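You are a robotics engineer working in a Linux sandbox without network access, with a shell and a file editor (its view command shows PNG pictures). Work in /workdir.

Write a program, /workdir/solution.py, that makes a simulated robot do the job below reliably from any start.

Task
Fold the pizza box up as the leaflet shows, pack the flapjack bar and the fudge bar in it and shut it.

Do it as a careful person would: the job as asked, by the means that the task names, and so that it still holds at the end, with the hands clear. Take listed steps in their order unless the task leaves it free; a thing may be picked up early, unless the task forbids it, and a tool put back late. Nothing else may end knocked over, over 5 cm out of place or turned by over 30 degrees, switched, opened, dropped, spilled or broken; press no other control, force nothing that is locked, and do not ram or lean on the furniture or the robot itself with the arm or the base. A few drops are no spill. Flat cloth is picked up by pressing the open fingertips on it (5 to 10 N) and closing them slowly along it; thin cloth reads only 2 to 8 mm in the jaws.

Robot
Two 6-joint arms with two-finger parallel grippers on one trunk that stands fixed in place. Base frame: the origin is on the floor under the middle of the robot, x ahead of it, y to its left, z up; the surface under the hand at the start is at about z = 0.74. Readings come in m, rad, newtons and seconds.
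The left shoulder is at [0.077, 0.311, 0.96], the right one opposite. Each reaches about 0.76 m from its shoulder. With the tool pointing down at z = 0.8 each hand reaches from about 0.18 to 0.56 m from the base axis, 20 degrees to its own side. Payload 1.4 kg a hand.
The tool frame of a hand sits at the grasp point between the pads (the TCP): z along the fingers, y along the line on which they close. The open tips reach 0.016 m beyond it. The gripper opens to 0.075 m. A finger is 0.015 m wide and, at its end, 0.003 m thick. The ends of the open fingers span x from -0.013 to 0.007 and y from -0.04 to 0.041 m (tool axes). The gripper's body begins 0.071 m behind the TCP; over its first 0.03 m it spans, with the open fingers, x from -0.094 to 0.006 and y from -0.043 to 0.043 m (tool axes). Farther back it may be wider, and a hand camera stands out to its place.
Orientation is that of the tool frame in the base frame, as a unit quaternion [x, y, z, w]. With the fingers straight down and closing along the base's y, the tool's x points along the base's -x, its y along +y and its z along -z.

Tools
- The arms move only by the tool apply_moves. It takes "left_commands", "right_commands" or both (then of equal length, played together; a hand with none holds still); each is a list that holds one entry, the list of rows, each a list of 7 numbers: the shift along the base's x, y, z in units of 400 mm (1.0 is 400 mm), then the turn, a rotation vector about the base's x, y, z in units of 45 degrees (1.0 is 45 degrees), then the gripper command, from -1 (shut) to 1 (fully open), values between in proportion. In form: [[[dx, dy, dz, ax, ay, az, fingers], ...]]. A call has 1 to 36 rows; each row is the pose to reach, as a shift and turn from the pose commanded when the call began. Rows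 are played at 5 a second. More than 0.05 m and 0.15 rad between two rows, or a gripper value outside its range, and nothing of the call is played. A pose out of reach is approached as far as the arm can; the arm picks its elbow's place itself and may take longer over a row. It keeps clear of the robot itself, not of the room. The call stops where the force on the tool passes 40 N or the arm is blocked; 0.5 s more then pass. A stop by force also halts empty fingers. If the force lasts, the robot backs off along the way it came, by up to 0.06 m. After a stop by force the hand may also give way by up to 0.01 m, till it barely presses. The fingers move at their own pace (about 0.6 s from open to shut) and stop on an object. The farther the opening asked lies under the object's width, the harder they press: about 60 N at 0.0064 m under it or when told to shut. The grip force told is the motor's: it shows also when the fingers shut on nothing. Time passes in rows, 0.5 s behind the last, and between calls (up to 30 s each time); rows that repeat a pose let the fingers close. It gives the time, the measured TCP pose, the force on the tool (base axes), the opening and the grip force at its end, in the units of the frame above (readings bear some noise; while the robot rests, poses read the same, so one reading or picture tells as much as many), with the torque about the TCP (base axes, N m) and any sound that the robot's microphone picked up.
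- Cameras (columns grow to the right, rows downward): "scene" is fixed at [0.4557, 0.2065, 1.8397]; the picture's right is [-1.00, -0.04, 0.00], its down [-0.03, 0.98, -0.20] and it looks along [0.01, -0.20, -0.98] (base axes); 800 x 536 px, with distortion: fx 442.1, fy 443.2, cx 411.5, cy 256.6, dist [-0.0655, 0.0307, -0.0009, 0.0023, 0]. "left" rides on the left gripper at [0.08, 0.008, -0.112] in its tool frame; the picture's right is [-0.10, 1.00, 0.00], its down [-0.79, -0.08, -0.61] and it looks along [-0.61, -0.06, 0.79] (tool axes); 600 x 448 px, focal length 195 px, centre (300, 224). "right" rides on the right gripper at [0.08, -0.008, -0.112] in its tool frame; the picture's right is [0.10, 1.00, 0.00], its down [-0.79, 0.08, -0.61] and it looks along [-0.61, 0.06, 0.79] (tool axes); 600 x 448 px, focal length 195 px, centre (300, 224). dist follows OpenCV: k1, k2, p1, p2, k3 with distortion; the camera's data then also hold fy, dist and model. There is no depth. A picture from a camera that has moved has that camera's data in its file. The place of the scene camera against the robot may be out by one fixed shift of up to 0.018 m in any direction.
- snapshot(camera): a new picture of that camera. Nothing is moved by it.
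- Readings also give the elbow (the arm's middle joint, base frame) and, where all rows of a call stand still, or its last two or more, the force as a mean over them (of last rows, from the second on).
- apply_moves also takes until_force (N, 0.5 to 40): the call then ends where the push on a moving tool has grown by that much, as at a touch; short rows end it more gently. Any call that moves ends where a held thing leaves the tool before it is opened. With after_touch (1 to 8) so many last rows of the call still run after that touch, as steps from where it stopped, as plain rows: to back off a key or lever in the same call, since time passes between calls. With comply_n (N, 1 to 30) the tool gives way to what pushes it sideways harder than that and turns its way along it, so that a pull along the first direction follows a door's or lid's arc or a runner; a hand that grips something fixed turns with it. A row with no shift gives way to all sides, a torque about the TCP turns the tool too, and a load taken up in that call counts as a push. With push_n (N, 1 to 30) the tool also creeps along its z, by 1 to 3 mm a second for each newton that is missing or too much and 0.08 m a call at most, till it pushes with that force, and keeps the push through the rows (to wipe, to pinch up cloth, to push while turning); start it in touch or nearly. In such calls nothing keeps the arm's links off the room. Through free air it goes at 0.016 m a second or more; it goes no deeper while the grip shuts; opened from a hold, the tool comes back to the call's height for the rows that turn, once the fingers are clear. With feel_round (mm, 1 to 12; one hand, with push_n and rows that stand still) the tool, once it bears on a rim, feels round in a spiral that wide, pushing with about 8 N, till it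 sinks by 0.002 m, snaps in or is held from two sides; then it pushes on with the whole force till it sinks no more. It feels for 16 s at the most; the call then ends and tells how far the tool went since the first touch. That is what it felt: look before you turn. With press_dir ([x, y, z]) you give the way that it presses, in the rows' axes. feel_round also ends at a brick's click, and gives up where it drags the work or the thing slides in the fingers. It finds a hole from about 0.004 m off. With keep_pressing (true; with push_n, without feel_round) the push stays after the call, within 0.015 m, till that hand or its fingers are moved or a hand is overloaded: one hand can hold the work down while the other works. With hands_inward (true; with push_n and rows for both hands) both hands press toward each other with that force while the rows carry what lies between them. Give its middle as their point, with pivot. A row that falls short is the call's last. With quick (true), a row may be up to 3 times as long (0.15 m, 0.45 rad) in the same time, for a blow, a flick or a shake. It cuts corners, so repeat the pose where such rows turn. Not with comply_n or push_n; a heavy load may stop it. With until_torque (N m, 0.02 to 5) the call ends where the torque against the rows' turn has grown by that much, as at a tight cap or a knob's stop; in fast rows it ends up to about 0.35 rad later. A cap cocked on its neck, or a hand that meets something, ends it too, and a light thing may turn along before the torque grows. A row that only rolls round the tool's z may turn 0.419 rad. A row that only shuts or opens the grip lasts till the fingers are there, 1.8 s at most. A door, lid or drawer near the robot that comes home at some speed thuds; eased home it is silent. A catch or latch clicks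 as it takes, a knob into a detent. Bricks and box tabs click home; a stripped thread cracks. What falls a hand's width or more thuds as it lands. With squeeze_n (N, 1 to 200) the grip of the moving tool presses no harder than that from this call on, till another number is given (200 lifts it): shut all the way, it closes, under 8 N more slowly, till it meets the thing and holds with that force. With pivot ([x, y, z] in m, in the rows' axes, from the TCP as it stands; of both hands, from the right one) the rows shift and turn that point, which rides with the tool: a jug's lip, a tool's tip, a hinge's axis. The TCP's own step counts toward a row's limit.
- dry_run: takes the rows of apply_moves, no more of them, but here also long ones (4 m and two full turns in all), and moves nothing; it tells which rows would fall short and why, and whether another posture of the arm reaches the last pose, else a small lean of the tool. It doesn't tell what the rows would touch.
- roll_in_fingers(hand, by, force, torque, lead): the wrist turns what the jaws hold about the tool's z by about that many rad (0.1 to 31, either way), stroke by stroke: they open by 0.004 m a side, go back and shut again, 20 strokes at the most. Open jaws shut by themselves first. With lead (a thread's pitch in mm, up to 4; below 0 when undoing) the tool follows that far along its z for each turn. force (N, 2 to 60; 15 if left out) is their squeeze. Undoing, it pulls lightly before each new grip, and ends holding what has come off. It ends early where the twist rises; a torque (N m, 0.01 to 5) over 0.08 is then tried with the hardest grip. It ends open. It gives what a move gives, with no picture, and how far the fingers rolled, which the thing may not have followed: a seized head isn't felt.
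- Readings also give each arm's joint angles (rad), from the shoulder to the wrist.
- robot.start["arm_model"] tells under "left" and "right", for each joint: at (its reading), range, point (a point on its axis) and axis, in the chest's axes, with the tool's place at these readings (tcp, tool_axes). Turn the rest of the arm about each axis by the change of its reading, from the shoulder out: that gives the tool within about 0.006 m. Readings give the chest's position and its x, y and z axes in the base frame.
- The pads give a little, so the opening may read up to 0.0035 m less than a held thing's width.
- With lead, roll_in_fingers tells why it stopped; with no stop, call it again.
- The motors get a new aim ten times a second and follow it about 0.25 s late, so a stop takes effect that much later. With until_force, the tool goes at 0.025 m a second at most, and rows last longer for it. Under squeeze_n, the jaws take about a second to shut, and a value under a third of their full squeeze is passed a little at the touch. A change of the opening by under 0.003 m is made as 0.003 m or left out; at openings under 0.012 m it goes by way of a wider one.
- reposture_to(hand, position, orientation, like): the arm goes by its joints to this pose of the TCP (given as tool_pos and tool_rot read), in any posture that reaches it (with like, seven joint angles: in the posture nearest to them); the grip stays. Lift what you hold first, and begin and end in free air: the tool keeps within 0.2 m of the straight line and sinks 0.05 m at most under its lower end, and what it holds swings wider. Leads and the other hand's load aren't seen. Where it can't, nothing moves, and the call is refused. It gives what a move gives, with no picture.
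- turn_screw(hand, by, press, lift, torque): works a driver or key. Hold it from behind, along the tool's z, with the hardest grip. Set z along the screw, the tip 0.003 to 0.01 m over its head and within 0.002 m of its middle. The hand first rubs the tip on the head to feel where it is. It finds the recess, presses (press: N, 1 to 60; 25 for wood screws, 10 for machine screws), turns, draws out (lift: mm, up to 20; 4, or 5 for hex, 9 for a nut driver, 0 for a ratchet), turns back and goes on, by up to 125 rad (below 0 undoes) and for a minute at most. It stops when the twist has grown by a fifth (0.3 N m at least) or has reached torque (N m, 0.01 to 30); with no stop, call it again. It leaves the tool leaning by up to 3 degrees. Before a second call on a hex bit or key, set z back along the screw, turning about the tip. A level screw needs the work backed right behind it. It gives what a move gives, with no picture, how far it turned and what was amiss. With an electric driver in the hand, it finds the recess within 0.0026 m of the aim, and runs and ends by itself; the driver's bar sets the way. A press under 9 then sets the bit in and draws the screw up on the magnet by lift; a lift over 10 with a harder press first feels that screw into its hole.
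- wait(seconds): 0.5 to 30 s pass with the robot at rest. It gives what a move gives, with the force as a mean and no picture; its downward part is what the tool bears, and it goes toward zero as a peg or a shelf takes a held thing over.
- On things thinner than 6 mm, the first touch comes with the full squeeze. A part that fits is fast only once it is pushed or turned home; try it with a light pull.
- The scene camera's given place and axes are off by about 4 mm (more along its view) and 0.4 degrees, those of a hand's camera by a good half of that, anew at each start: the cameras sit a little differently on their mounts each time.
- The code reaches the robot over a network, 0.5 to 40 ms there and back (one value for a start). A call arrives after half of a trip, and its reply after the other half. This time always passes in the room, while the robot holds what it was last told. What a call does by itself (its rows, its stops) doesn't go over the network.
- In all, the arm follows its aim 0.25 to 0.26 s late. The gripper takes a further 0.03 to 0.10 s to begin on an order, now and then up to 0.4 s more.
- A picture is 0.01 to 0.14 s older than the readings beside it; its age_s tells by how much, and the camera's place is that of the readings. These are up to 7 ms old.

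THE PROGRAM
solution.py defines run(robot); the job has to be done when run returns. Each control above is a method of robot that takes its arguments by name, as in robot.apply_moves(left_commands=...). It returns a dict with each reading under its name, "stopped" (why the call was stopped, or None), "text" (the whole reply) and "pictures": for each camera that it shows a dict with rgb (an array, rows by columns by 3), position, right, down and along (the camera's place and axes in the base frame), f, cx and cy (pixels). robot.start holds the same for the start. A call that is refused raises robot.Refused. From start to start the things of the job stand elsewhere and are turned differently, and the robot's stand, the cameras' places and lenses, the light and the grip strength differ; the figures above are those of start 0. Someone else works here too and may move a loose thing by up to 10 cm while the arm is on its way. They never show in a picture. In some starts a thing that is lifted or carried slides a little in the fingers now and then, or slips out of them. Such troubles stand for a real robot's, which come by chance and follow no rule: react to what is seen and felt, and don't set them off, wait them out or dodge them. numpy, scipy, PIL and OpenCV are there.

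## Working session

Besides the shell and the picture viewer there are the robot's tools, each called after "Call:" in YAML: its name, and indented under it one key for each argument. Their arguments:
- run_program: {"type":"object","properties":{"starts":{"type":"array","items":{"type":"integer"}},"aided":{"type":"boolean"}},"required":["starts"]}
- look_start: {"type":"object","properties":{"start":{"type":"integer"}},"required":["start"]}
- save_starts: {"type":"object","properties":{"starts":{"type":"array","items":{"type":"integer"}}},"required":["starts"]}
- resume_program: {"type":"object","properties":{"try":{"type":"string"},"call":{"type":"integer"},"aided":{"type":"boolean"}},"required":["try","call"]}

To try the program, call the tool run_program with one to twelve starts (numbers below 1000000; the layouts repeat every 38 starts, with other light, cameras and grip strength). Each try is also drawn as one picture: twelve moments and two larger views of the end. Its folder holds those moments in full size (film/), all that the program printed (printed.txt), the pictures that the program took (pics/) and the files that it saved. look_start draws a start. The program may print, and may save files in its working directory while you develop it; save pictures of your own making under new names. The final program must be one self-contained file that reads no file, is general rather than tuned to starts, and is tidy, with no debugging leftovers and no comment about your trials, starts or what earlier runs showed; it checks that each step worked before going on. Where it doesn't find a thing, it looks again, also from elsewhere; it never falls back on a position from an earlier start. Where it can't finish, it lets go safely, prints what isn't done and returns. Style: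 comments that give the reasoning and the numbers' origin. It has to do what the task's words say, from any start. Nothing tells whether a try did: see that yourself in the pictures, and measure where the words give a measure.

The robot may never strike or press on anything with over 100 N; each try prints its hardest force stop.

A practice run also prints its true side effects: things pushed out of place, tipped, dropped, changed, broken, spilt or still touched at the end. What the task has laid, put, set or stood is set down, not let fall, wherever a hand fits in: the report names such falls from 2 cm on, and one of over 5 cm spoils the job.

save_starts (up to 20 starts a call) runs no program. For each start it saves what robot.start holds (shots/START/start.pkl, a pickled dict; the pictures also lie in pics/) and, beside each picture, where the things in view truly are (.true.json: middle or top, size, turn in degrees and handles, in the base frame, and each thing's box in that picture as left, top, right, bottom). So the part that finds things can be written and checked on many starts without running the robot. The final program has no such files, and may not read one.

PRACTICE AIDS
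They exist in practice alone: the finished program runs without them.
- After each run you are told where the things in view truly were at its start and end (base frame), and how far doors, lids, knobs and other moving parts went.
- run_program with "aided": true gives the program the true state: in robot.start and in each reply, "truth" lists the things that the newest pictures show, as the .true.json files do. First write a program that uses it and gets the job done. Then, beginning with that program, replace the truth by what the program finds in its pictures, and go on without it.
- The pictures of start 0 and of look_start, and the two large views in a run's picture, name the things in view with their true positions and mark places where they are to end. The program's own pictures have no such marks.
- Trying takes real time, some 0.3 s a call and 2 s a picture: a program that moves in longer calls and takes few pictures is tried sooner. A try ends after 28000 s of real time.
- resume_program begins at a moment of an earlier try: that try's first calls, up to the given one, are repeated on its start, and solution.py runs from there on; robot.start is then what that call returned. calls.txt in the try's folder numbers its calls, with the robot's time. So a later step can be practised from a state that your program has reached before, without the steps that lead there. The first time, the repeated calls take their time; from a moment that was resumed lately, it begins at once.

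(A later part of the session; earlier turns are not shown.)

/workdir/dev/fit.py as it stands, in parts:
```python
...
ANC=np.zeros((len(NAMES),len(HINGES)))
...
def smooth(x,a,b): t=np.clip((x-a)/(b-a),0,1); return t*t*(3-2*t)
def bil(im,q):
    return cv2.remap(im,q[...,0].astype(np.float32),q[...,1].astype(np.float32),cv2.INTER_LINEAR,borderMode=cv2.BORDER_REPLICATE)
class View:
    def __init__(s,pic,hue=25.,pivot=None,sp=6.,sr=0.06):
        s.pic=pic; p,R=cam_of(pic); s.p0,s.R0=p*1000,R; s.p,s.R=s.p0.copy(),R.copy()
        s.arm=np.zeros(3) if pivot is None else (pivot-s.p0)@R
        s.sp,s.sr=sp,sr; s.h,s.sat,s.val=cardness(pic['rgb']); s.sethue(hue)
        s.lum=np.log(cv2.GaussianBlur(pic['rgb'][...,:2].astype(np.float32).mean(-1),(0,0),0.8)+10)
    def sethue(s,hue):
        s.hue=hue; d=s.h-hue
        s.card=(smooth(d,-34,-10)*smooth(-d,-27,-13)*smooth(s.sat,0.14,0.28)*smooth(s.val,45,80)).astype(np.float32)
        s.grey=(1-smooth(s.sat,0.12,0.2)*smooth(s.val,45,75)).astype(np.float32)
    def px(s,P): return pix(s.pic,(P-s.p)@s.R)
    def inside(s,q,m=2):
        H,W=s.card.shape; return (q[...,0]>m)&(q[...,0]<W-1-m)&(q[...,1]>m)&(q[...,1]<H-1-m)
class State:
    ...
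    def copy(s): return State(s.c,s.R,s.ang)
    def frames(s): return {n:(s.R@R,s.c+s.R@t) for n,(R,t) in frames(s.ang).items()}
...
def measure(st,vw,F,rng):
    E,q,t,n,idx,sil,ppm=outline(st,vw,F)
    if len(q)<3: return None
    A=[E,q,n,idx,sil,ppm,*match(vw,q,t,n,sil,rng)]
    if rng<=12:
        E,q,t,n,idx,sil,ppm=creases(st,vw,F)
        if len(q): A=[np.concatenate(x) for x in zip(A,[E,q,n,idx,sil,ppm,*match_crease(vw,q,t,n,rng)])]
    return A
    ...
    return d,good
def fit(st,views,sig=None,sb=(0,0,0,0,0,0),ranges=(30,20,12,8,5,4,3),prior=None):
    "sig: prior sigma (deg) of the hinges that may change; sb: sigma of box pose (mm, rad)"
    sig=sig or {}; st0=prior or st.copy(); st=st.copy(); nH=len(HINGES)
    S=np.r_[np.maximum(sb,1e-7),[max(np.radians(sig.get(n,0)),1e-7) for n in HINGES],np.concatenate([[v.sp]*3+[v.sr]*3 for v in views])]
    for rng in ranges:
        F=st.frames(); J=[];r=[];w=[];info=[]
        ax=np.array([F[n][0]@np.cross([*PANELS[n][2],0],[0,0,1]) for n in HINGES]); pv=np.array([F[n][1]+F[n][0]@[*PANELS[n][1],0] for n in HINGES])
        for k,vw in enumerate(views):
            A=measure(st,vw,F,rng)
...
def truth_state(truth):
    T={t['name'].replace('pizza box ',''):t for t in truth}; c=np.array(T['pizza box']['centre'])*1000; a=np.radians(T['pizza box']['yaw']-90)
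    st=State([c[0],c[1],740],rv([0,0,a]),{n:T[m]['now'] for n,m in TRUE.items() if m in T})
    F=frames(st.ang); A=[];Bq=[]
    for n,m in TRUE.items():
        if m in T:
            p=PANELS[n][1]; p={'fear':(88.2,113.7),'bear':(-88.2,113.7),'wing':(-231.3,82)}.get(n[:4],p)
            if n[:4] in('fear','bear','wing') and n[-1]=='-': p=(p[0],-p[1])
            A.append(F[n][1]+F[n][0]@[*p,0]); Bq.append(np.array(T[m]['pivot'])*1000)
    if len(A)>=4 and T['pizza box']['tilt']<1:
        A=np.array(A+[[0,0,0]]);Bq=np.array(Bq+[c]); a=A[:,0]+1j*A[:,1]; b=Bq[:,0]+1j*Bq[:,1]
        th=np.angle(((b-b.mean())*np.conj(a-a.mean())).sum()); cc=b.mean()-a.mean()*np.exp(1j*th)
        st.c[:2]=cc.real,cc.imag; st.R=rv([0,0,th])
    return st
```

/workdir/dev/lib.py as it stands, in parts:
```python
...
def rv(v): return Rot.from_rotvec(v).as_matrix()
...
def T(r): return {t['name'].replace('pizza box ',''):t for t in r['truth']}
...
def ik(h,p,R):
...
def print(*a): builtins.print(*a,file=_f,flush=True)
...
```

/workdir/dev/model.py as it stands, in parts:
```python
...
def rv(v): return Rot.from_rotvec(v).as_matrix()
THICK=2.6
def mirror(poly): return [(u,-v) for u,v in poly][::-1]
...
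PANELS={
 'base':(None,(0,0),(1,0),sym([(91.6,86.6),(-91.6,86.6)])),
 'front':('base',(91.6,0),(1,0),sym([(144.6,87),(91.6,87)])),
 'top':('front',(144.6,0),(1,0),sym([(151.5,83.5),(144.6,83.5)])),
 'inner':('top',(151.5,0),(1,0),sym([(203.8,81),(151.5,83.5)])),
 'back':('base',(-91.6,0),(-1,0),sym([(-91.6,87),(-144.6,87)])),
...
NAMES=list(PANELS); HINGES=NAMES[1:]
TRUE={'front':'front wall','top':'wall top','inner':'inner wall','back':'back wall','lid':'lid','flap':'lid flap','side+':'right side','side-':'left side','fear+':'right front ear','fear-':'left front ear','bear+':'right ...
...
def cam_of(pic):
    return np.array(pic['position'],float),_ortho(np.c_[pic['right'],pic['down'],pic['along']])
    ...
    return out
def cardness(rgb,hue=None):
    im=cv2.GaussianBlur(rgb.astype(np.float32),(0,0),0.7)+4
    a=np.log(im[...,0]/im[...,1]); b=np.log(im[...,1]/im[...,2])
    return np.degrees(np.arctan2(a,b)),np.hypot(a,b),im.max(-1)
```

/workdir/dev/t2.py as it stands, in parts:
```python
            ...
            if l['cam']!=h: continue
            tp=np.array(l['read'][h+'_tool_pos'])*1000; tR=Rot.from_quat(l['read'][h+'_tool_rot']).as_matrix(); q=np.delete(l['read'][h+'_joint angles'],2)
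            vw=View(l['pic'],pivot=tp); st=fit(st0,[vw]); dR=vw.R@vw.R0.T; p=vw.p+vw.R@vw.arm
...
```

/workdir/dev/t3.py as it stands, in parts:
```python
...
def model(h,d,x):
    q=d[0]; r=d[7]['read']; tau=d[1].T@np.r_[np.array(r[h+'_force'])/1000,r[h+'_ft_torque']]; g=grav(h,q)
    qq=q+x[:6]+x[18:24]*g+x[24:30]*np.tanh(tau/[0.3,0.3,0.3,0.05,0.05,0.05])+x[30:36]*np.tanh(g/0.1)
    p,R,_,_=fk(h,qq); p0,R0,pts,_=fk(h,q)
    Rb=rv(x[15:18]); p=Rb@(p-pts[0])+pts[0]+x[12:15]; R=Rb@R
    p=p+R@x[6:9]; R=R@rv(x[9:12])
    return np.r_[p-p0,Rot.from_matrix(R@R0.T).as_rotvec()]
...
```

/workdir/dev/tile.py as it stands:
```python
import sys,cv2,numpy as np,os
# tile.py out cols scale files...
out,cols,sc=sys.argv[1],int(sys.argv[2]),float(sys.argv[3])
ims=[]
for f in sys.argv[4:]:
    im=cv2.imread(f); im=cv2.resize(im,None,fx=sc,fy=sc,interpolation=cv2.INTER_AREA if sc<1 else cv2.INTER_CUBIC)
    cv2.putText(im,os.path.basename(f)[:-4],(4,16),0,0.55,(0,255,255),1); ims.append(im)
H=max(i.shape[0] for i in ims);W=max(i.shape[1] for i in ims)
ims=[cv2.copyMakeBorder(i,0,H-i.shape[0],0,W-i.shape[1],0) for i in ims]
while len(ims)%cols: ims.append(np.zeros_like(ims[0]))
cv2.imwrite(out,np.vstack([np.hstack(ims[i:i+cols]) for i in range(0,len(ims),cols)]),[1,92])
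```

```bash
cd /workdir; cat > dev/t4.py <<'E'
import sys,os; sys.path.insert(0,'dev')
from t2 import *
src=open('dev/lib.py').read().split('import builtins')[0]; G={}; exec(src,G); ik=G['ik']
np.set_printoptions(precision=2)
for run in sys.argv[1:]:
  for h in('right','left'):
    D=pickle.load(open(f'{run}/cal_{h}.pkl','rb')); E=[];S=[];Tq=[]
    for a,b in zip(D,D[1:]):
        r=b[7]['read']; qc=ik(h,*b[7]['tag']); q=ik(h,np.array(r[h+'_tool_pos']),Rot.from_quat(r[h+'_tool_rot']).as_matrix())
        pa,Ra=a[7]['tag']; pb,Rb=b[7]['tag']; qp=ik(h,pb+(pa-pb)*0.15,rv(G['logR'](Ra@Rb.T)*0.15)@Rb)
        E.append(np.degrees(qc-q)); S.append(np.degrees(qc-qp)); Tq.append(b[1].T@np.r_[np.array(r[h+'_force'])/1000,r[h+'_ft_torque']])
    E,S,Tq=map(np.array,(E,S,Tq))
    for j in range(6):
        p,n=S[:,j]>0.3,S[:,j]<-0.3
        print(h,j,'pos %.2f±%.2f neg %.2f±%.2f'%(E[p,j].mean(),E[p,j].std(),E[n,j].mean(),E[n,j].std()),'tau %.2f %.2f'%(Tq[p,j].mean(),Tq[n,j].mean()),'kp',np.polyfit(np.radians(E[:,j]),Tq[:,j],1))
E
python3 dev/t4.py runs/008_start2 runs/008_start10
```

```text
right 0 pos 0.30±0.12 neg -0.24±0.08 tau -0.13 0.16 kp [-30.71  -0.01]
right 1 pos 0.84±0.49 neg -0.83±0.18 tau -0.09 -0.35 kp [10.81 -0.23]
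right 2 pos 0.21±0.22 neg -0.63±0.81 tau -1.12 0.41 kp [-78.31  -0.68]
right 3 pos 0.43±0.42 neg -0.23±0.28 tau -0.17 -0.40 kp [33.94 -0.35]
right 4 pos 0.54±0.19 neg -0.48±0.12 tau -0.04 0.02 kp [-3.61  0.01]
right 5 pos 0.55±0.13 neg -0.32±0.15 tau 0.05 0.00 kp [2.64 0.02]
left 0 pos 0.26±0.11 neg -0.26±0.07 tau -0.38 0.25 kp [-55.81  -0.05]
left 1 pos 0.75±0.46 neg -0.85±0.17 tau 0.44 -0.11 kp [21.31  0.17]
left 2 pos 0.29±0.23 neg -0.66±0.44 tau -1.12 1.41 kp [-101.99   -0.12]
left 3 pos 0.43±0.31 neg -0.46±0.17 tau 0.61 -0.57 kp [68.91  0.06]
left 4 pos 0.46±0.18 neg -0.41±0.16 tau 0.05 0.02 kp [2.33 0.03]
left 5 pos 0.47±0.12 neg -0.45±0.18 tau 0.03 0.09 kp [-0.13  0.04]
right 0 pos 0.30±0.23 neg -0.19±0.12 tau -0.41 0.04 kp [-31.56  -0.15]
right 1 pos 0.74±0.25 neg -0.75±0.19 tau 0.50 -0.21 kp [22.07  0.13]
right 2 pos 0.46±0.27 neg -0.66±0.44 tau -0.86 1.29 kp [-70.65   0.16]
right 3 pos 0.45±0.42 neg -0.49±0.21 tau 0.82 -0.42 kp [37.08  0.3 ]
right 4 pos 0.51±0.26 neg -0.30±0.12 tau 0.05 0.05 kp [-2.22  0.06]
right 5 pos 0.55±0.20 neg -0.32±0.11 tau -0.08 0.07 kp [-8.4   0.01]
left 0 pos 4.78±4.76 neg 4.30±3.74 tau -0.30 0.39 kp [0.46 0.03]
left 1 pos 1.38±3.16 neg 2.67±3.73 tau 0.20 -0.29 kp [-1.48  0.04]
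left 2 pos -6.74±6.54 neg -1.62±6.46 tau -1.03 0.91 kp [3.13 0.22]
left 3 pos 1.71±5.58 neg 3.96±4.98 tau 0.25 -0.50 kp [-3.7   0.17]
left 4 pos 3.94±3.22 neg 1.54±2.74 tau -0.02 -0.03 kp [-0.65  0.01]
left 5 pos -6.92±7.47 neg -10.20±7.17 tau -0.01 0.06 kp [-0.14 -0.  ]
```

```bash
cd /workdir; python3 - <<'E'
import cv2,numpy as np,glob
def crop(f,x0,y0,w,h,sc):
    im=cv2.imread(f)[y0:y0+h,x0:x0+w].astype(np.float32)/255
    return cv2.resize((im**0.55*255).astype(np.uint8),None,fx=sc,fy=sc,interpolation=cv2.INTER_CUBIC)
a=crop('runs/004_start4/pics/007_right.png',220,180,160,80,5)
b=crop('runs/004_start4/pics/019_right.png',220,180,160,80,5)
c=crop('runs/005_start2/pics/027_right.png',400,288,200,160,4)
d=crop('runs/005_start2/pics/036_right.png',350,260,200,160,4)
cv2.imwrite('view/a.jpg',np.vstack([np.hstack([a,b]),np.hstack([c,d])]))
E
```

```text
(no output)
```

View /workdir/view/a.jpg

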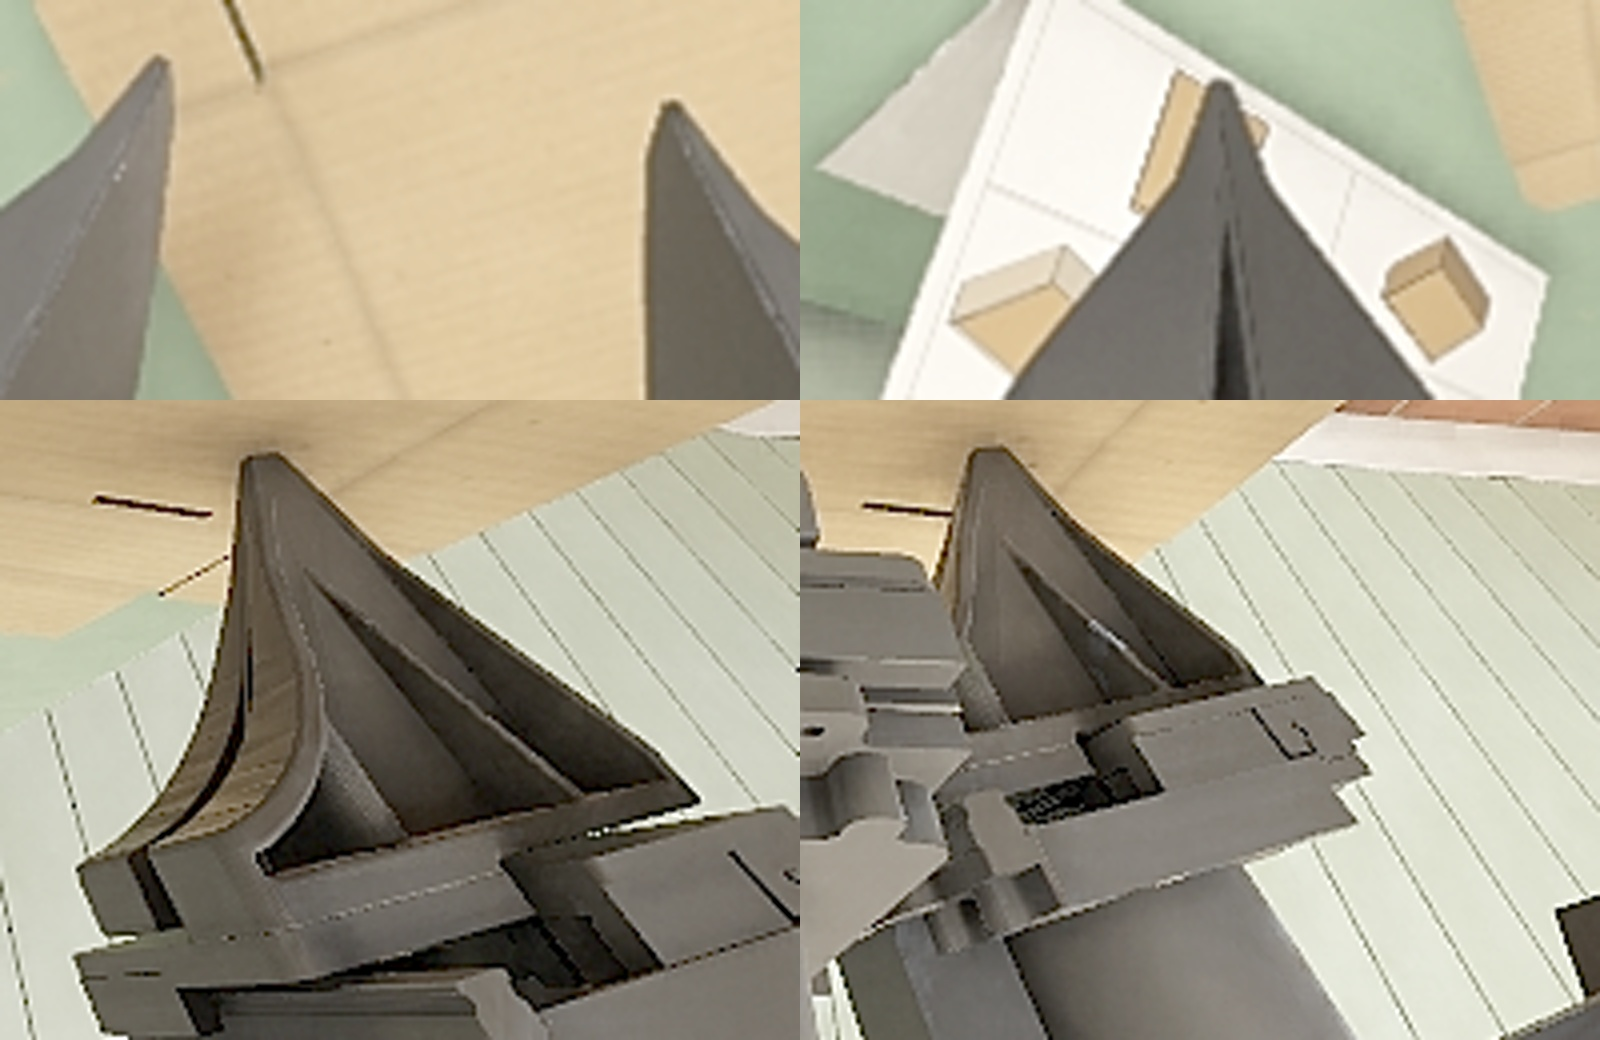

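```bash
mkdir -p /workdir/src; cd /workdir/src; cat > a_base.py <<'E'
import numpy as np
import cv2
from scipy.spatial.transform import Rotation

X, Y, Z = np.eye(3)
TABLE = 740.0


def turn(vec):
    """Rotation matrix of a rotation vector in radians."""
    a = np.linalg.norm(vec)
    if a < 1e-12:
        return np.eye(3)
    x, y, z = np.asarray(vec) / a
    K = np.array([[0, -z, y], [z, 0, -x], [-y, x, 0]])
    return np.eye(3) + np.sin(a) * K + (1 - np.cos(a)) * K @ K


def rot(axis, degrees):
    return turn(np.asarray(axis, float) * np.radians(degrees))


def rotvec(R):
    return Rotation.from_matrix(R).as_rotvec()


def unit(v):
    return np.asarray(v, float) / (np.linalg.norm(v) + 1e-12)


def cross(a, b):
    return np.array([a[1] * b[2] - a[2] * b[1], a[2] * b[0] - a[0] * b[2], a[0] * b[1] - a[1] * b[0]])


def heading(degrees):
    return np.array([np.cos(np.radians(degrees)), np.sin(np.radians(degrees)), 0.0])


def azimuth(v):
    return np.degrees(np.arctan2(v[1], v[0]))


def wrap(degrees):
    return (degrees + 180) % 360 - 180


def ramp(x, a, b):
    t = np.clip((x - a) / (b - a), 0, 1)
    return t * t * (3 - 2 * t)


# ---------------------------------------------------------------- the arms
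# Link lengths and joint ranges are those of robot.start["arm_model"].
HANDS = ('left', 'right')
SIDE = {'left': 1, 'right': -1}
UPPER, FORE, FORE_BEND, WRIST = 264.0, 252.3, 0.2401, 73.7
TOOL = np.array([44.0, 0.0, 166.6])
Q_LOW = np.array([-2.58, -1.536, 0.40, -1.536, 0.035, -2.059])
Q_HIGH = np.array([2.58, 2.059, 3.054, 1.536, 3.107, 2.059])
TIP = np.array([4.0, 0.0, 16.0])
OPEN = 75.0


def shoulder(hand):
    return np.array([60.0, 300.0 * SIDE[hand], 960.0])


def forward(hand, q):
    """TCP, tool axes, and a point on and the axis of each joint."""
    s = -SIDE[hand]
    out = np.array([np.cos(s * q[0]), np.sin(s * q[0]), 0.0])
    side = np.array([-out[1], out[0], 0.0])

    def link(a):
        return np.sin(a) * out + np.cos(a) * Z

    p0 = shoulder(hand)
    p1 = p0 + 20 * out
    p2 = p1 + UPPER * link(q[1])
    p3 = p2 + FORE * link(q[1] + q[2] - FORE_BEND)
    a = q[1] + q[2] + q[3]
    p4 = p3 + WRIST * link(a)
    x0 = link(a + np.pi / 2)
    b, c = s * (q[4] - np.pi / 2), s * q[5]
    z = np.cos(b) * link(a) - np.sin(b) * side
    y0 = np.cos(b) * side + np.sin(b) * link(a)
    R = np.array([np.cos(c) * x0 + np.sin(c) * y0, np.cos(c) * y0 - np.sin(c) * x0, z]).T
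    return p4 + R @ TOOL, R, np.array([p0, p1, p2, p3, p4, p4]), np.array([s * Z, side, side, side, s * x0, s * z])


def inverse(hand, p, R):
    """Joint angles for a TCP pose, elbow up; out of reach, the elbow comes out straight."""
    s = -SIDE[hand]
    w = p - R @ TOOL - shoulder(hand)
    az = np.arctan2(w[1], w[0])
    out = np.array([np.cos(az), np.sin(az), 0.0])
    z = R[:, 2]
    b = np.arcsin(np.clip(z[1] * out[0] - z[0] * out[1], -1, 1))
    a = np.arctan2(z @ out, z[2]) % (2 * np.pi)
    r, h = np.hypot(w[0], w[1]) - 20 - WRIST * np.sin(a), w[2] - WRIST * np.cos(a)
    e = np.arccos(np.clip((r * r + h * h - UPPER ** 2 - FORE ** 2) / (2 * UPPER * FORE), -1, 1))
    q1 = np.arctan2(r, h) - np.arctan2(FORE * np.sin(e), UPPER + FORE * np.cos(e))
    x0 = np.cos(a) * out - np.sin(a) * Z
    c = np.arctan2(R[:, 0] @ cross(z, x0), R[:, 0] @ x0)
    return np.array([s * az, q1, e + FORE_BEND, a - q1 - e - FORE_BEND, np.pi / 2 - s * b, s * c])


def joint_margin(q):
    return float(np.minimum(q - Q_LOW, Q_HIGH - q).min())


def weight_torque(points, axes, R):
    """Torque (N m) of the links' weight on joints 2 to 5, from rough link masses."""
    torque = np.zeros(6)
    for kg, at, n in ((1.3, (points[1] + points[2]) / 2, 2), (1.0, (points[2] + points[3]) / 2, 3),
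                      (0.45, points[4], 4), (0.9, points[4] + 70 * R[:, 2], 5)):
        d = at - points[:n]
        torque[:n] -= 9.81e-3 * kg * (axes[:n, 0] * d[:, 1] - axes[:n, 1] * d[:, 0])
    return torque[1:5]


def pointing(az, tilt=0.0, roll=0.0):
    """Tool axes: fingers leaning `tilt` degrees from straight down toward azimuth `az`, then rolled."""
    return rot(Z, az) @ rot(Y, -tilt) @ np.diag([-1.0, 1.0, -1.0]) @ rot(Z, -roll)
E
python3 - <<'E'
s=open('/workdir/dev/model.py').read()
s=s[s.index('THICK=2.6'):s.index("def cardness")]
open('/workdir/src/b_box.py','w').write(s)
f=open('/workdir/dev/fit.py').read()
f=f[f.index('ANC='):f.index('def fit(')].replace('smooth(','ramp(')
f=f.replace("def ramp(x,a,b): t=np.clip((x-a)/(b-a),0,1); return t*t*(3-2*t)\n","")
a=f.index('class View:'); b=f.index('    def sethue')
f=f[:a]+'''class View:
    def __init__(s,pic,hue=25.):
        s.pic=pic; p,s.R=cam_of(pic); s.p=p*1000
        im=cv2.GaussianBlur(pic['rgb'].astype(np.float32),(0,0),0.7)+4
        a=np.log(im[...,0]/im[...,1]); b=np.log(im[...,1]/im[...,2])
        s.h,s.sat,s.val=np.degrees(np.arctan2(a,b)),np.hypot(a,b),im.max(-1); s.sethue(hue)
        s.lum=np.log(im[...,:2].mean(-1)+6)
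'''+f[b:]
open('/workdir/src/c_see.py','w').write(f)
E
cat >> c_see.py <<'E'
NB=6+len(HINGES)
def box_state(y): return State(y[:3],turn(y[3:6]),dict(zip(HINGES,np.degrees(y[6:NB]))))
def box_from(y): return State(y[:3],turn([y[3],y[4],0])@turn([0,0,y[5]]),dict(zip(HINGES,np.degrees(y[6:NB]))))
def fit(vw,y0,C,p0,R0,pivot,ranges,start=None):
    """y: box place, tilt and yaw, creases, camera shift and turn about the pivot; prior y0, C"""
    y=y0.copy() if start is None else start.copy(); L=np.linalg.cholesky(C+np.eye(len(y))*1e-12); A=np.eye(len(y)); share=0;count=0
    for rng in ranges:
        st=box_from(y); dR=turn(y[NB+3:]); vw.R=dR@R0; vw.p=pivot+y[NB:NB+3]+dR@(p0-pivot)
        F=st.frames(); M=measure(st,vw,F,rng)
        if M is None: break
        E,q,n,idx,sil,ppm,d,good=M; seen=bil(vw.grey,(q+n*2)[None])[0]<0.5
        count=int((good&(abs(d)<1.5)).sum()); share=(good&(abs(d)<1.5)&sil).sum()/max((sil&seen).sum(),1)
        vw.hit=np.bincount(idx[good&(abs(d)<2)],minlength=len(NAMES)); vw.all=np.bincount(idx[seen],minlength=len(NAMES))
        if good.sum()<8: break
        E,q,n,idx,sil,d,ppm=(x[good] for x in(E,q,n,idx,sil,d,ppm))
        ax=np.array([F[k][0]@cross([*PANELS[k][2],0],Z) for k in HINGES]); pv=np.array([F[k][1]+F[k][0]@[*PANELS[k][1],0] for k in HINGES])
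        g=np.stack([((vw.px(E+e*0.2)-q)*n).sum(1)*5 for e in np.eye(3)],1)
        J=np.c_[g,np.cross(E-st.c,g),(np.cross(ax[None],E[:,None]-pv[None])*g[:,None]).sum(2)*ANC[idx],-g,-np.cross(E-pivot-y[NB:NB+3],g)]@L
        w=np.where(sil,1,0.4)*np.clip(ppm*5/6,0.1,1)/(1.5**2+(0.7*np.linalg.norm(g,axis=1))**2)*min(1,(4/rng)**2)
        x0=np.linalg.solve(L,y-y0); x=np.zeros(len(y))
        for c in (0.7,0.45,0.3,0.3):
            ww=w/(1+((d-J@x)/max(c*rng,1.2))**2)**2; A=J.T@(J*ww[:,None])+np.eye(len(y))
            x=np.linalg.solve(A,J.T@(ww*d)-x0)
        y=y+L@x
    dR=turn(y[NB+3:]); vw.R=dR@R0; vw.p=pivot+y[NB:NB+3]+dR@(p0-pivot)
    vw.count,vw.share=count,share
    return y,L@np.linalg.inv(A)@L.T
E
cat > d_est.py <<'E'
ARM={'left':NB,'right':NB+28}; SCENE=NB+56
HUE={}
def arm_pose(h,q,e):
    p0,R0,pts,ax=forward(h,q); qq=q+e[:6]; qq[1:5]+=e[18:22]*weight_torque(pts,ax,R0)
    p,R,_,_=forward(h,qq); Rb=turn(e[15:18])
    return Rb@(p-pts[0])+pts[0]+e[12:15]+e[22:25]-p0,turn(e[25:28])@Rb@R@R0.T
LOCAL=np.array([0.9]*3+[0.004]*3)
class Belief:
    def __init__(s,start):
        arm=np.r_[[0.004,0.008,0.008,0.05,0.04,0.04],[2]*3,[0.005]*3,[25,25,6],[0.008,0.012,0.003],[0.002,0.002,0.007,0.009],LOCAL]
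        s.x=np.zeros(SCENE+6); s.x[2]=TABLE
        s.P=np.diag(np.r_[[30,30,0.2,0.001,0.001,0.1],[0.002]*len(HINGES),arm,arm,[10,10,10,0.007,0.007,0.007]]**2)
        s.hue={c:25. for c in('left','right','scene')}
        for h in HANDS:
            o=ARM[h]; s.x[o+18:o+22]=[0.002,0.001,0.013,0.02]; s.x[o+16]=-0.012; s.x[o+1]=-0.008
            q=np.delete(start[h+'_joint angles'],2)
            s.update(lambda x:arm_pose(h,q,x[o:o+28])[0],range(o,o+28),np.zeros(3),[4,4,4])
    def jac(s,f,cols):
        y=f(s.x); H=np.zeros((len(y),len(s.x)))
        for i in cols:
            x=s.x.copy(); x[i]+=1e-4; H[:,i]=(f(x)-y)/1e-4
        return y,H
    def update(s,f,cols,value,sd):
        y,H=s.jac(f,cols); S=H@s.P@H.T+np.diag(np.square(sd)); K=s.P@H.T@np.linalg.inv(S)
        s.x=s.x+K@(value-y); s.P=s.P-K@S@K.T
    def box(s): return box_from(s.x)
    def loosen(s,place=0,yaw=0,tilt=0,**creases):
        for i,v in((0,place),(1,place),(5,np.radians(yaw)),(2,tilt*2),(3,np.radians(tilt)),(4,np.radians(tilt))): s.P[i,i]+=v*v
    def put(s,i,value,sd): s.x[i]=value; s.P[i,:]=0; s.P[:,i]=0; s.P[i,i]=sd*sd
    def expect(s,name,deg,sd): s.put(6+HINGES.index(name),np.radians(deg),np.radians(sd))
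    def moved(s,h,amount):
        i=np.arange(ARM[h]+22,ARM[h]+28); k=np.exp(-amount)
        s.x[i]*=k; s.P[i,:]*=k; s.P[:,i]*=k; s.P[i,i]+=(1-k*k)*LOCAL**2
    def true(s,h,p,R,x=None):
        x=s.x if x is None else x
        dp,dR=arm_pose(h,inverse(h,p,R),x[ARM[h]:ARM[h]+28]); return p+dp,dR@R
    def joints(s,h,p,R):
        q=inverse(h,p,R)
        for _ in range(3):
            dp,dR=arm_pose(h,q,s.x[ARM[h]:ARM[h]+28]); q=inverse(h,p-dp,dR.T@R)
        return q
    def camera(s,name,pic,tool,x):
        p,R=cam_of(pic); p=p*1000
        if name=='scene': return p+x[SCENE:SCENE+3],turn(x[SCENE+3:])@R
        tp,tR=s.true(name,*tool,x); o=ARM[name]; M=tR@turn(x[o+9:o+12])@tool[1].T
        return tp+tR@x[o+6:o+9]+M@(p-tool[0]),M@R
    def view(s,name,pic,tool):
        vw=View(pic,s.hue[name]); vw.name,vw.tool=name,tool; vw.p,vw.R=s.camera(name,pic,tool,s.x); return vw
    def see(s,vw,ranges=(16,10,7,5,4,3),least=0.45):
        name=vw.name; p0,R0=s.camera(name,vw.pic,vw.tool,s.x); pivot=p0 if name=='scene' else s.true(name,*vw.tool)[0]
        def f(x):
            p,R=s.camera(name,vw.pic,vw.tool,x); D=R@R0.T
            return np.r_[x[:NB],p+D@(pivot-p0)-pivot,(D[2,1]-D[1,2])/2,(D[0,2]-D[2,0])/2,(D[1,0]-D[0,1])/2]
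        y0,H=s.jac(f,range(SCENE,SCENE+6) if name=='scene' else range(ARM[name],ARM[name]+28)); H[:NB,:NB]=np.eye(NB)
        C=H@s.P@H.T+np.diag(np.r_[np.zeros(NB),[0.2]*3,[0.0007]*3]**2)+np.eye(NB+6)*1e-12
        y,Cp=fit(vw,y0,C,p0,R0,pivot,ranges)
        if vw.count<20 or vw.share<least: return False
        K=s.P@H.T@np.linalg.inv(C); s.x=s.x+K@(y-y0); P=s.P-K@(C-Cp)@K.T; s.P=(P+P.T)/2
        return True
    def touched(s,h,tool,point,z):
        def f(x):
            p,R=s.true(h,*tool,x); return (p+R@point)[2:]
        s.update(f,range(ARM[h],ARM[h]+28),np.array([z]),[0.7])
E
cat > e_move.py <<'E'
FRICTION=np.radians([0.27,0.8,0.5,0.4,0.47,0.45])
STIFF=np.array([80,80,80,40,10,10.])
class Pt:
    """A way point: tool point `at` is at p; R tool axes; w opening; f force the tool is to put on things"""
    def __init__(s,p,R,w,at=TIP,f=(0,0,0)):
        s.R=R; s.w=w; s.at=np.array(at,float); s.f=np.array(f,float); s.tcp=np.array(p,float)-R@s.at
    def point(s,at=TIP): return s.tcp+s.R@at
    def but(s,shift=(0,0,0),w=None,f=None):
        return Pt(s.point(s.at)+shift,s.R,s.w if w is None else w,s.at,s.f if f is None else f)
def finger(sign,w): return TIP+[0,sign*w/2,0]
def between(a,b,step,spin=6.):
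    pa,pb=a.point(b.at),b.point(b.at); d=rotvec(b.R@a.R.T)
    n=max(1,int(np.ceil(max(np.linalg.norm(pb-pa)/step,np.linalg.norm(b.tcp-a.tcp)/36,np.degrees(np.linalg.norm(d))/spin,np.linalg.norm(b.f-a.f)/6,abs(b.w-a.w)/max(step*1.5,6)))))
    return [Pt(pa+(pb-pa)*t,turn(d*t)@a.R,a.w+(b.w-a.w)*t,b.at,a.f+(b.f-a.f)*t) for t in np.arange(1,n+1)/n]
class Body:
    def __init__(s,robot):
        s.robot=robot; s.last=robot.start; s.est=Belief(robot.start)
        s.cmd={h:s.read(h) for h in HANDS}; s.aim={h:s.here(h) for h in HANDS}
        s.lead={h:np.zeros(6) for h in HANDS}; s.bias={h:np.zeros(6) for h in HANDS}; s.fric={h:FRICTION.copy() for h in HANDS}
        s.q={h:inverse(h,*s.read(h)) for h in HANDS}; s.heard=[]
    def read(s,h): return np.array(s.last[h+'_tool_pos'])*1000,Rotation.from_quat(s.last[h+'_tool_rot']).as_matrix()
    def width(s,h): return s.last[h+'_width']*1000
    def here(s,h):
        p,R=s.est.true(h,*s.read(h)); return Pt(p,R,min(s.width(h),OPEN),np.zeros(3))
    def path(s,h,pts,step=30.,spin=6.):
        out=[s.aim[h]]
        for p in pts: out+=between(out[-1],p,step,spin)
        return out[1:]
    def row(s,h,pt):
        q=s.est.joints(h,pt.tcp,pt.R); s.lead[h]=np.clip(s.lead[h]+(q-s.q[h])/0.003,-1,1); s.q[h]=q
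        p,R,pts,ax=forward(h,q); tau=np.cross(ax,p+R@pt.at-pts)@pt.f/1000
        p,R,_,_=forward(h,np.clip(q+s.fric[h]*s.lead[h]+s.bias[h]+tau/STIFF,Q_LOW+[0,0,-0.08,0,0,0]+0.01,Q_HIGH-0.01))
        return p,R,pt
    def play(s,paths,free=False,**kw):
        rows={h:[s.row(h,p) for p in v] for h,v in paths.items()}; n=max(len(v) for v in rows.values())
        rows={h:v+v[-1:]*(n-len(v)) for h,v in rows.items()}
        i=0
        while i<n:
            out=[]; prev={h:s.cmd[h] for h in rows}
            while i<n:
                d={h:(rows[h][i][0]-prev[h][0],rotvec(rows[h][i][1]@prev[h][1].T)) for h in rows}
                k=int(max(max(np.linalg.norm(a)/48,np.linalg.norm(b)/0.144) for a,b in d.values()))+1
                if len(out)+k>36 and out: break
                for t in np.arange(1,k+1)/k: out.append({h:(prev[h][0]+d[h][0]*t,turn(d[h][1]*t)@prev[h][1],rows[h][i][2]) for h in rows})
                prev={h:rows[h][i][:2] for h in rows}; i+=1
            args={h+'_commands':[[[*((r[h][0]-s.cmd[h][0])/400).tolist(),*(rotvec(r[h][1]@s.cmd[h][1].T)/(np.pi/4)).tolist(),float(np.clip(2*r[h][2].w/OPEN-1,-1,1))] for r in out]] for h in rows}
            was={h:s.read(h) for h in rows}
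            s.last=s.robot.apply_moves(**args,**kw); s.note()
            for h in rows:
                s.cmd[h]=out[-1][h][:2]; s.aim[h]=out[-1][h][2]; p,R=s.read(h)
                s.est.moved(h,np.linalg.norm(p-was[h][0])/120+np.linalg.norm(rotvec(R@was[h][1].T))/0.7+0.03)
            if s.last['stopped']:
                for h in rows: s.cmd[h]=s.read(h); w=s.aim[h].w; s.aim[h]=s.here(h); s.aim[h].w=w; s.q[h]=inverse(h,*s.read(h)); s.lead[h]*=0
                return False
        if free:
            for h in rows:
                e=np.clip(s.q[h]-inverse(h,*s.read(h)),-0.02,0.02); e[1:4]*=ramp(s.q[h][2],0.6,1.0)
                s.bias[h]+=0.25*e; s.fric[h]=np.clip(s.fric[h]+0.2*e*s.lead[h],0.4*FRICTION,2*FRICTION)
        return True
    def note(s): pass
    def go(s,h,*pts,step=30.,spin=6.,**kw): return s.play({h:s.path(h,pts,step,spin)},**kw)
    def look(s,name):
        r=s.robot.snapshot(camera=name); s.shot=r
        return s.est.view(name,r['pictures'][name],None if name=='scene' else s.read(name))
E
cat > ../dev/dbg.py <<'E'
import pickle,builtins,os,time
np.set_printoptions(suppress=True,linewidth=200,precision=1)
_f=open('out.txt','w')
def log(*a): builtins.print(*a,file=_f,flush=True)
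def I(v): return ','.join('%.0f'%x for x in np.ravel(v)).replace('-0','0')
def I1(v): return ','.join('%.1f'%x for x in np.ravel(v))
def tdict(r): return {t['name'].replace('pizza box ',''):t for t in r.get('truth',[])}
def tang(r):
    T=tdict(r); return {n:T[m]['now'] for n,m in TRUE.items() if m in T}
def truth_state(r):
    T=tdict(r)
    if 'pizza box' not in T: return None
    c=np.array(T['pizza box']['centre'])*1000; a=T['pizza box']['yaw']-90
    st=State([c[0],c[1],740],rot(Z,a),tang(r)); st.tilt=T['pizza box']['tilt']
    A=[];Bq=[]
    for n in('front','back','side+','side-'):
        if TRUE[n] in T: A.append([*PANELS[n][1],0]); Bq.append(np.array(T[TRUE[n]]['pivot'])*1000)
    if len(A)>=3 and st.tilt<1:
        A=np.array(A+[[0,0,0]]);Bq=np.array(Bq+[c]); a=A[:,0]+1j*A[:,1]; b=Bq[:,0]+1j*Bq[:,1]
        th=np.angle(((b-b.mean())*np.conj(a-a.mean())).sum()); cc=b.mean()-a.mean()*np.exp(1j*th)
        st.c[:2]=cc.real,cc.imag; st.R=turn([0,0,th])
    return st
def tstr(r):
    st=truth_state(r)
    return ' '.join('%s=%.0f'%(k,v) for k,v in tang(r).items() if abs(v)>=1)+(' B%s,%.0f%s'%(I(st.c[:2]),azimuth(st.R[:,0]),' TILT%s'%st.tilt if st.tilt else '') if st else '')
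def rep(b,h,tag='',at=None):
    st=b.est.box(); me=b.here(h); aim=b.aim[h]; at=aim.at if at is None else at
    loc=lambda p:(p-st.c)@st.R
    log(tag,h[0],I(loc(me.point(at))),'aim',I(loc(aim.point(at))),'dR',I(np.degrees(rotvec(me.R@aim.R.T))@st.R),'F',I(np.array(b.last[h+'_force'])@st.R),'w%.0f/%.0f'%(b.width(h),b.last[h+'_finger_force']),'|',tstr(b.last))
def draw(st,vw,sc=1):
    im=cv2.resize(vw.pic['rgb'][...,::-1],None,fx=sc,fy=sc); A=measure(st,vw,st.frames(),3)
    if A is None: return im
    E,q,n,idx,sil,ppm,d,good=A
    for qq,s,g in zip(q,sil,good): cv2.circle(im,tuple(int(x) for x in (qq+0.5)*sc),1,((255,0,0) if s else (255,255,0)) if g else (0,0,255),-1)
    return im
_STD=('time_s','left_','right_','chest','right joints','left joints')
def _note(s):
    s.calls=getattr(s,'calls',0)+1
    x=[l for l in s.last['text'].split('\n') if not l.startswith(_STD)]
    if x or s.last['stopped']: log('   !!',s.last['stopped'],x)
Body.note=_note
_cnt=[0]
def use_truth(b,r=None,sd=0.5):
    st=truth_state(r or b.last)
    if st is None: return
    for i,v,d in((0,st.c[0],sd),(1,st.c[1],sd),(5,np.radians(azimuth(st.R[:,0])),sd/100)): b.est.put(i,v,d)
    for n,a in tang(r or b.last).items(): b.est.expect(n,a,0.3)
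def peek(b,name,tag='',truth=True,ranges=(16,10,7,5,4,3)):
    vw=b.look(name)
    if truth: use_truth(b,b.shot)
    ok=b.est.see(vw,ranges); _cnt[0]+=1
    im=draw(b.est.box(),vw); cv2.putText(im,tag,(150,16),0,0.55,(0,255,255),1)
    cv2.imwrite('v%02d_%s.jpg'%(_cnt[0],name),im); log('  see',_cnt[0],name,tag,ok,vw.count,'%.2f'%vw.share,tstr(b.shot))
    return vw
def save(b,name):
    d={k:v for k,v in b.__dict__.items() if k not in('robot','last','shot')}; est=d.pop('est'); aim=d.pop('aim')
    pickle.dump((d,est.__dict__,{h:a.__dict__ for h,a in aim.items()}),open('ck_%s.pkl'%name,'wb')); log('CHECKPOINT',name,'t',b.last['time_s'])
def load(robot,path,cls=None):
    cls=cls or Body; b=cls.__new__(cls); d,e,aim=pickle.load(open(path,'rb')); b.__dict__.update(d); b.robot=robot; b.last=robot.start
    b.est=Belief.__new__(Belief); b.est.__dict__.update(e); b.aim={}
    for h,a in aim.items(): b.aim[h]=Pt.__new__(Pt); b.aim[h].__dict__.update(a)
    return b
def BP(b,u,v,z=0): st=b.est.box(); return st.c+st.R@[u,v,z]
E
cat > ../dev/mk.sh <<'E'
cd /workdir; cat src/[a-y]_*.py dev/dbg.py dev/e.py > solution.py; python3 -c "import ast;ast.parse(open('solution.py').read())"
E
cat > ../dev/show.sh <<'E'
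# show.sh [cols scale pattern]: log and pictures of the newest run
cd /workdir; d=$(ls -dt runs/* | head -1); cat $d/out.txt; tail -5 $d/printed.txt | cut -c1-300; f=$(ls $d/v*.jpg 2>/dev/null | tail -n ${3:-6}); [ -n "$f" ] && python3 dev/tile.py view/a.jpg ${1:-3} ${2:-0.8} $f
E
cat > ../dev/e.py <<'E'
def run(robot):
    b=Body(robot); use_truth(b); log(os.path.exists('/workdir/dev/e.py'),os.getcwd())
    st=b.est.box(); az=azimuth(st.R[:,0]); U,V=st.R[:,0],st.R[:,1]; R0=pointing(az); h='right'
    b.go(h,Pt(BP(b,30,-20,150),R0,75),free=True); rep(b,h); peek(b,h,ranges=(30,20,12,8,5,4,3))
    b.go(h,Pt(BP(b,30,-60,90),pointing(az,10,-70),75),free=True); rep(b,h); peek(b,h)
    def P(v,z,a,w,f=0): return Pt(BP(b,-30,v,z),rot(U,a)@R0,w,finger(1,w),(0,0,-f))
    def g(*a,**k): b.go(h,P(*a),step=6,spin=3,**k); rep(b,h)
    b.go(h,P(-72,25,2,75),free=True); rep(b,h); peek(b,h)
    g(-72,8,2,75,free=True); g(-72,2.6,2,75,10); peek(b,h)
    g(-72,2.6,2,66,10); g(-72,2.6,2,62,10); peek(b,h)
    for a,w in ((-8,61),(-16,61),(-24,58),(-32,58),(-40,55),(-48,55)):
        g(-72,2.6,a,w,10)
        if a in(-16,-48): peek(b,h)
    g(-72,2.6,-48,75,10); peek(b,h)
E
sh ../dev/mk.sh
```

```text
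(no output)
```

Call:
run_program:
  starts: [2]
  aided: true

```text
start 2: the program ran to its end; ended at 21 s after 22 calls; force stops 0; side effects: stall box is still touched; picture: runs/009_start2/film.png
truly, at the start (base frame, m): pizza box middle [0.393, -0.017, 0.741], turned 131.0 degrees; flapjack bar middle [0.594, 0.215, 0.748], turned -124.0 degrees; pizza box inside top [0.392, -0.018, 0.743], turned 131.0 degrees; fudge bar middle [0.683, 0.07, 0.748], turned 73.0 degrees; pizza box back wall middle [0.304, -0.095, 0.741], turned to -0.0 degrees (shut 90.0, open 0.0); pizza box left back ear middle [0.379, -0.179, 0.741], turned to 0.0 degrees (shut 90.0, open 0.0); pizza box lid middle [0.219, -0.169, 0.741], turned to 0.0 degrees (shut 90.0, open 0.0); pizza box right back ear middle [0.23, -0.009, 0.741], turned to 0.0 degrees (shut 90.0, open 0.0); pizza box left lid wing middle [0.284, -0.249, 0.741], turned to 0.0 degrees (shut 90.0, open 0.0); pizza box right lid wing middle [0.149, -0.094, 0.741], turned to 0.0 degrees (shut 90.0, open 0.0); pizza box left side middle [0.467, -0.102, 0.741], turned to -0.0 degrees (shut 90.0, open 0.0); pizza box right side middle [0.318, 0.068, 0.741], turned to -0.0 degrees (shut 90.0, open 0.0); pizza box lid flap middle [0.138, -0.241, 0.741], turned to 0.0 degrees (shut 90.0, open 0.0); pizza box front wall middle [0.482, 0.061, 0.741], turned to -0.0 degrees (shut 90.0, open 0.0); pizza box left front ear middle [0.556, -0.024, 0.741], turned to -0.0 degrees (shut 90.0, open 0.0); pizza box right front ear middle [0.407, 0.146, 0.741], turned to -0.0 degrees (shut 90.0, open 0.0)
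truly, at the end (base frame, m): pizza box middle [0.392, -0.016, 0.741], turned 131.0 degrees; flapjack bar middle [0.594, 0.215, 0.748], turned -124.0 degrees; pizza box inside top [0.391, -0.017, 0.743], turned 131.0 degrees; fudge bar middle [0.683, 0.07, 0.748], turned 73.0 degrees; pizza box left side middle [0.467, -0.101, 0.742], turned to 0.0 degrees (shut 90.0, open 0.0); pizza box left back ear middle [0.379, -0.179, 0.742], turned to 0.1 degrees (shut 90.0, open 0.0); pizza box back wall middle [0.304, -0.094, 0.741], turned to 0.0 degrees (shut 90.0, open 0.0); pizza box left front ear middle [0.555, -0.024, 0.742], turned to 0.0 degrees (shut 90.0, open 0.0); pizza box front wall middle [0.481, 0.062, 0.742], turned to 0.0 degrees (shut 90.0, open 0.0); pizza box wall top middle [0.504, 0.082, 0.742], turned to 0.0 degrees (shut 90.0, open 0.0); pizza box right side middle [0.318, 0.069, 0.742], turned to 0.0 degrees (shut 90.0, open 0.0); pizza box left lid wing middle [0.284, -0.248, 0.742], turned to 0.0 degrees (shut 90.0, open 0.0); pizza box right back ear middle [0.229, -0.009, 0.742], turned to 0.0 degrees (shut 90.0, open 0.0); pizza box lid middle [0.219, -0.169, 0.742], turned to -0.0 degrees (shut 90.0, open 0.0); pizza box inner wall middle [0.526, 0.101, 0.742], turned to 0.0 degrees (shut 90.0, open 0.0); pizza box right front ear middle [0.406, 0.146, 0.742], turned to 0.0 degrees (shut 90.0, open 0.0)
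truly, parts that move: pizza box back wall turns from 90 (shut) to 0 (open) degrees: -0 at the start, -0 to -0 on the way, 0 at the end; pizza box left back ear turns from 90 (shut) to 0 (open) degrees: 0 at the start, 0 to 0.1 on the way, 0.1 at the end; pizza box lid turns from 90 (shut) to 0 (open) degrees: 0 at the start, 0 to 0 on the way, -0 at the end; pizza box right back ear turns from 90 (shut) to 0 (open) degrees: 0 at the start, 0 to 0 on the way, 0 at the end; pizza box left lid wing turns from 90 (shut) to 0 (open) degrees: 0 at the start, 0 to 0 on the way, 0 at the end; pizza box right lid wing turns from 90 (shut) to 0 (open) degrees: 0 at the start, 0 to 0 on the way, 0 at the end; pizza box left side turns from 90 (shut) to 0 (open) degrees: -0 at the start, -0 to -0 on the way, 0 at the end; pizza box right side turns from 90 (shut) to 0 (open) degrees: -0 at the start, -0 to -0 on the way, 0 at the end
```

```bash
sh /workdir/dev/show.sh
```

```text
True /workdir/runs/009_start2
 r 36,-20,116 aim 30,-20,150 dR 0,-2,0 F -6,0,0 w75/0 |  B393,-17,41
  see 1 right  True 117 0.45  B393,-17,41
 r 32,-61,94 aim 30,-60,90 dR 0,-1,0 F 2,2,-1 w75/0 |  B393,-17,41
  see 2 right  False 1 0.01  B393,-17,41
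 r -29,-73,27 aim -30,-72,25 dR 0,0,0 F 0,-1,2 w75/0 |  B393,-17,41
  see 3 right  False 23 0.01  B393,-17,41
 r -30,-72,20 aim -30,-72,8 dR 0,0,0 F 7,-1,7 w75/0 |  B393,-17,41
 r -32,-75,17 aim -30,-72,3 dR -2,1,0 F 1,1,17 w75/0 |  B393,-17,41
  see 4 right  False 0 0.00  B393,-17,41
 r -31,-78,17 aim -30,-72,3 dR -2,1,0 F 1,0,14 w66/2 |  B392,-16,41
 r -31,-80,17 aim -30,-72,3 dR -2,0,0 F 4,-1,14 w63/2 |  B392,-16,41
  see 5 right  False 18 0.00  B392,-16,41
 r -31,-79,16 aim -30,-72,3 dR -1,0,0 F -2,-2,13 w62/0 |  B392,-16,41
 r -32,-78,16 aim -30,-72,3 dR -1,0,0 F 4,-2,15 w62/0 |  B392,-16,41
  see 6 right  False 39 0.02  B392,-16,41
 r -32,-78,15 aim -30,-72,3 dR -1,0,0 F 2,-2,15 w58/0 |  B392,-16,41
 r -32,-77,15 aim -30,-72,3 dR -1,1,0 F 3,0,16 w58/0 |  B392,-16,41
 r -33,-76,14 aim -30,-72,3 dR -2,1,0 F -2,-2,14 w54/0 |  B392,-16,41
 r -33,-76,13 aim -30,-72,3 dR -2,1,0 F -3,-2,12 w54/0 |  B392,-16,41
  see 7 right  False 47 0.19  B392,-16,41
 r -34,-78,14 aim -30,-72,3 dR -3,1,0 F 4,3,12 w74/0 |  B392,-16,41
  see 8 right  False 33 0.13  B392,-16,41
```

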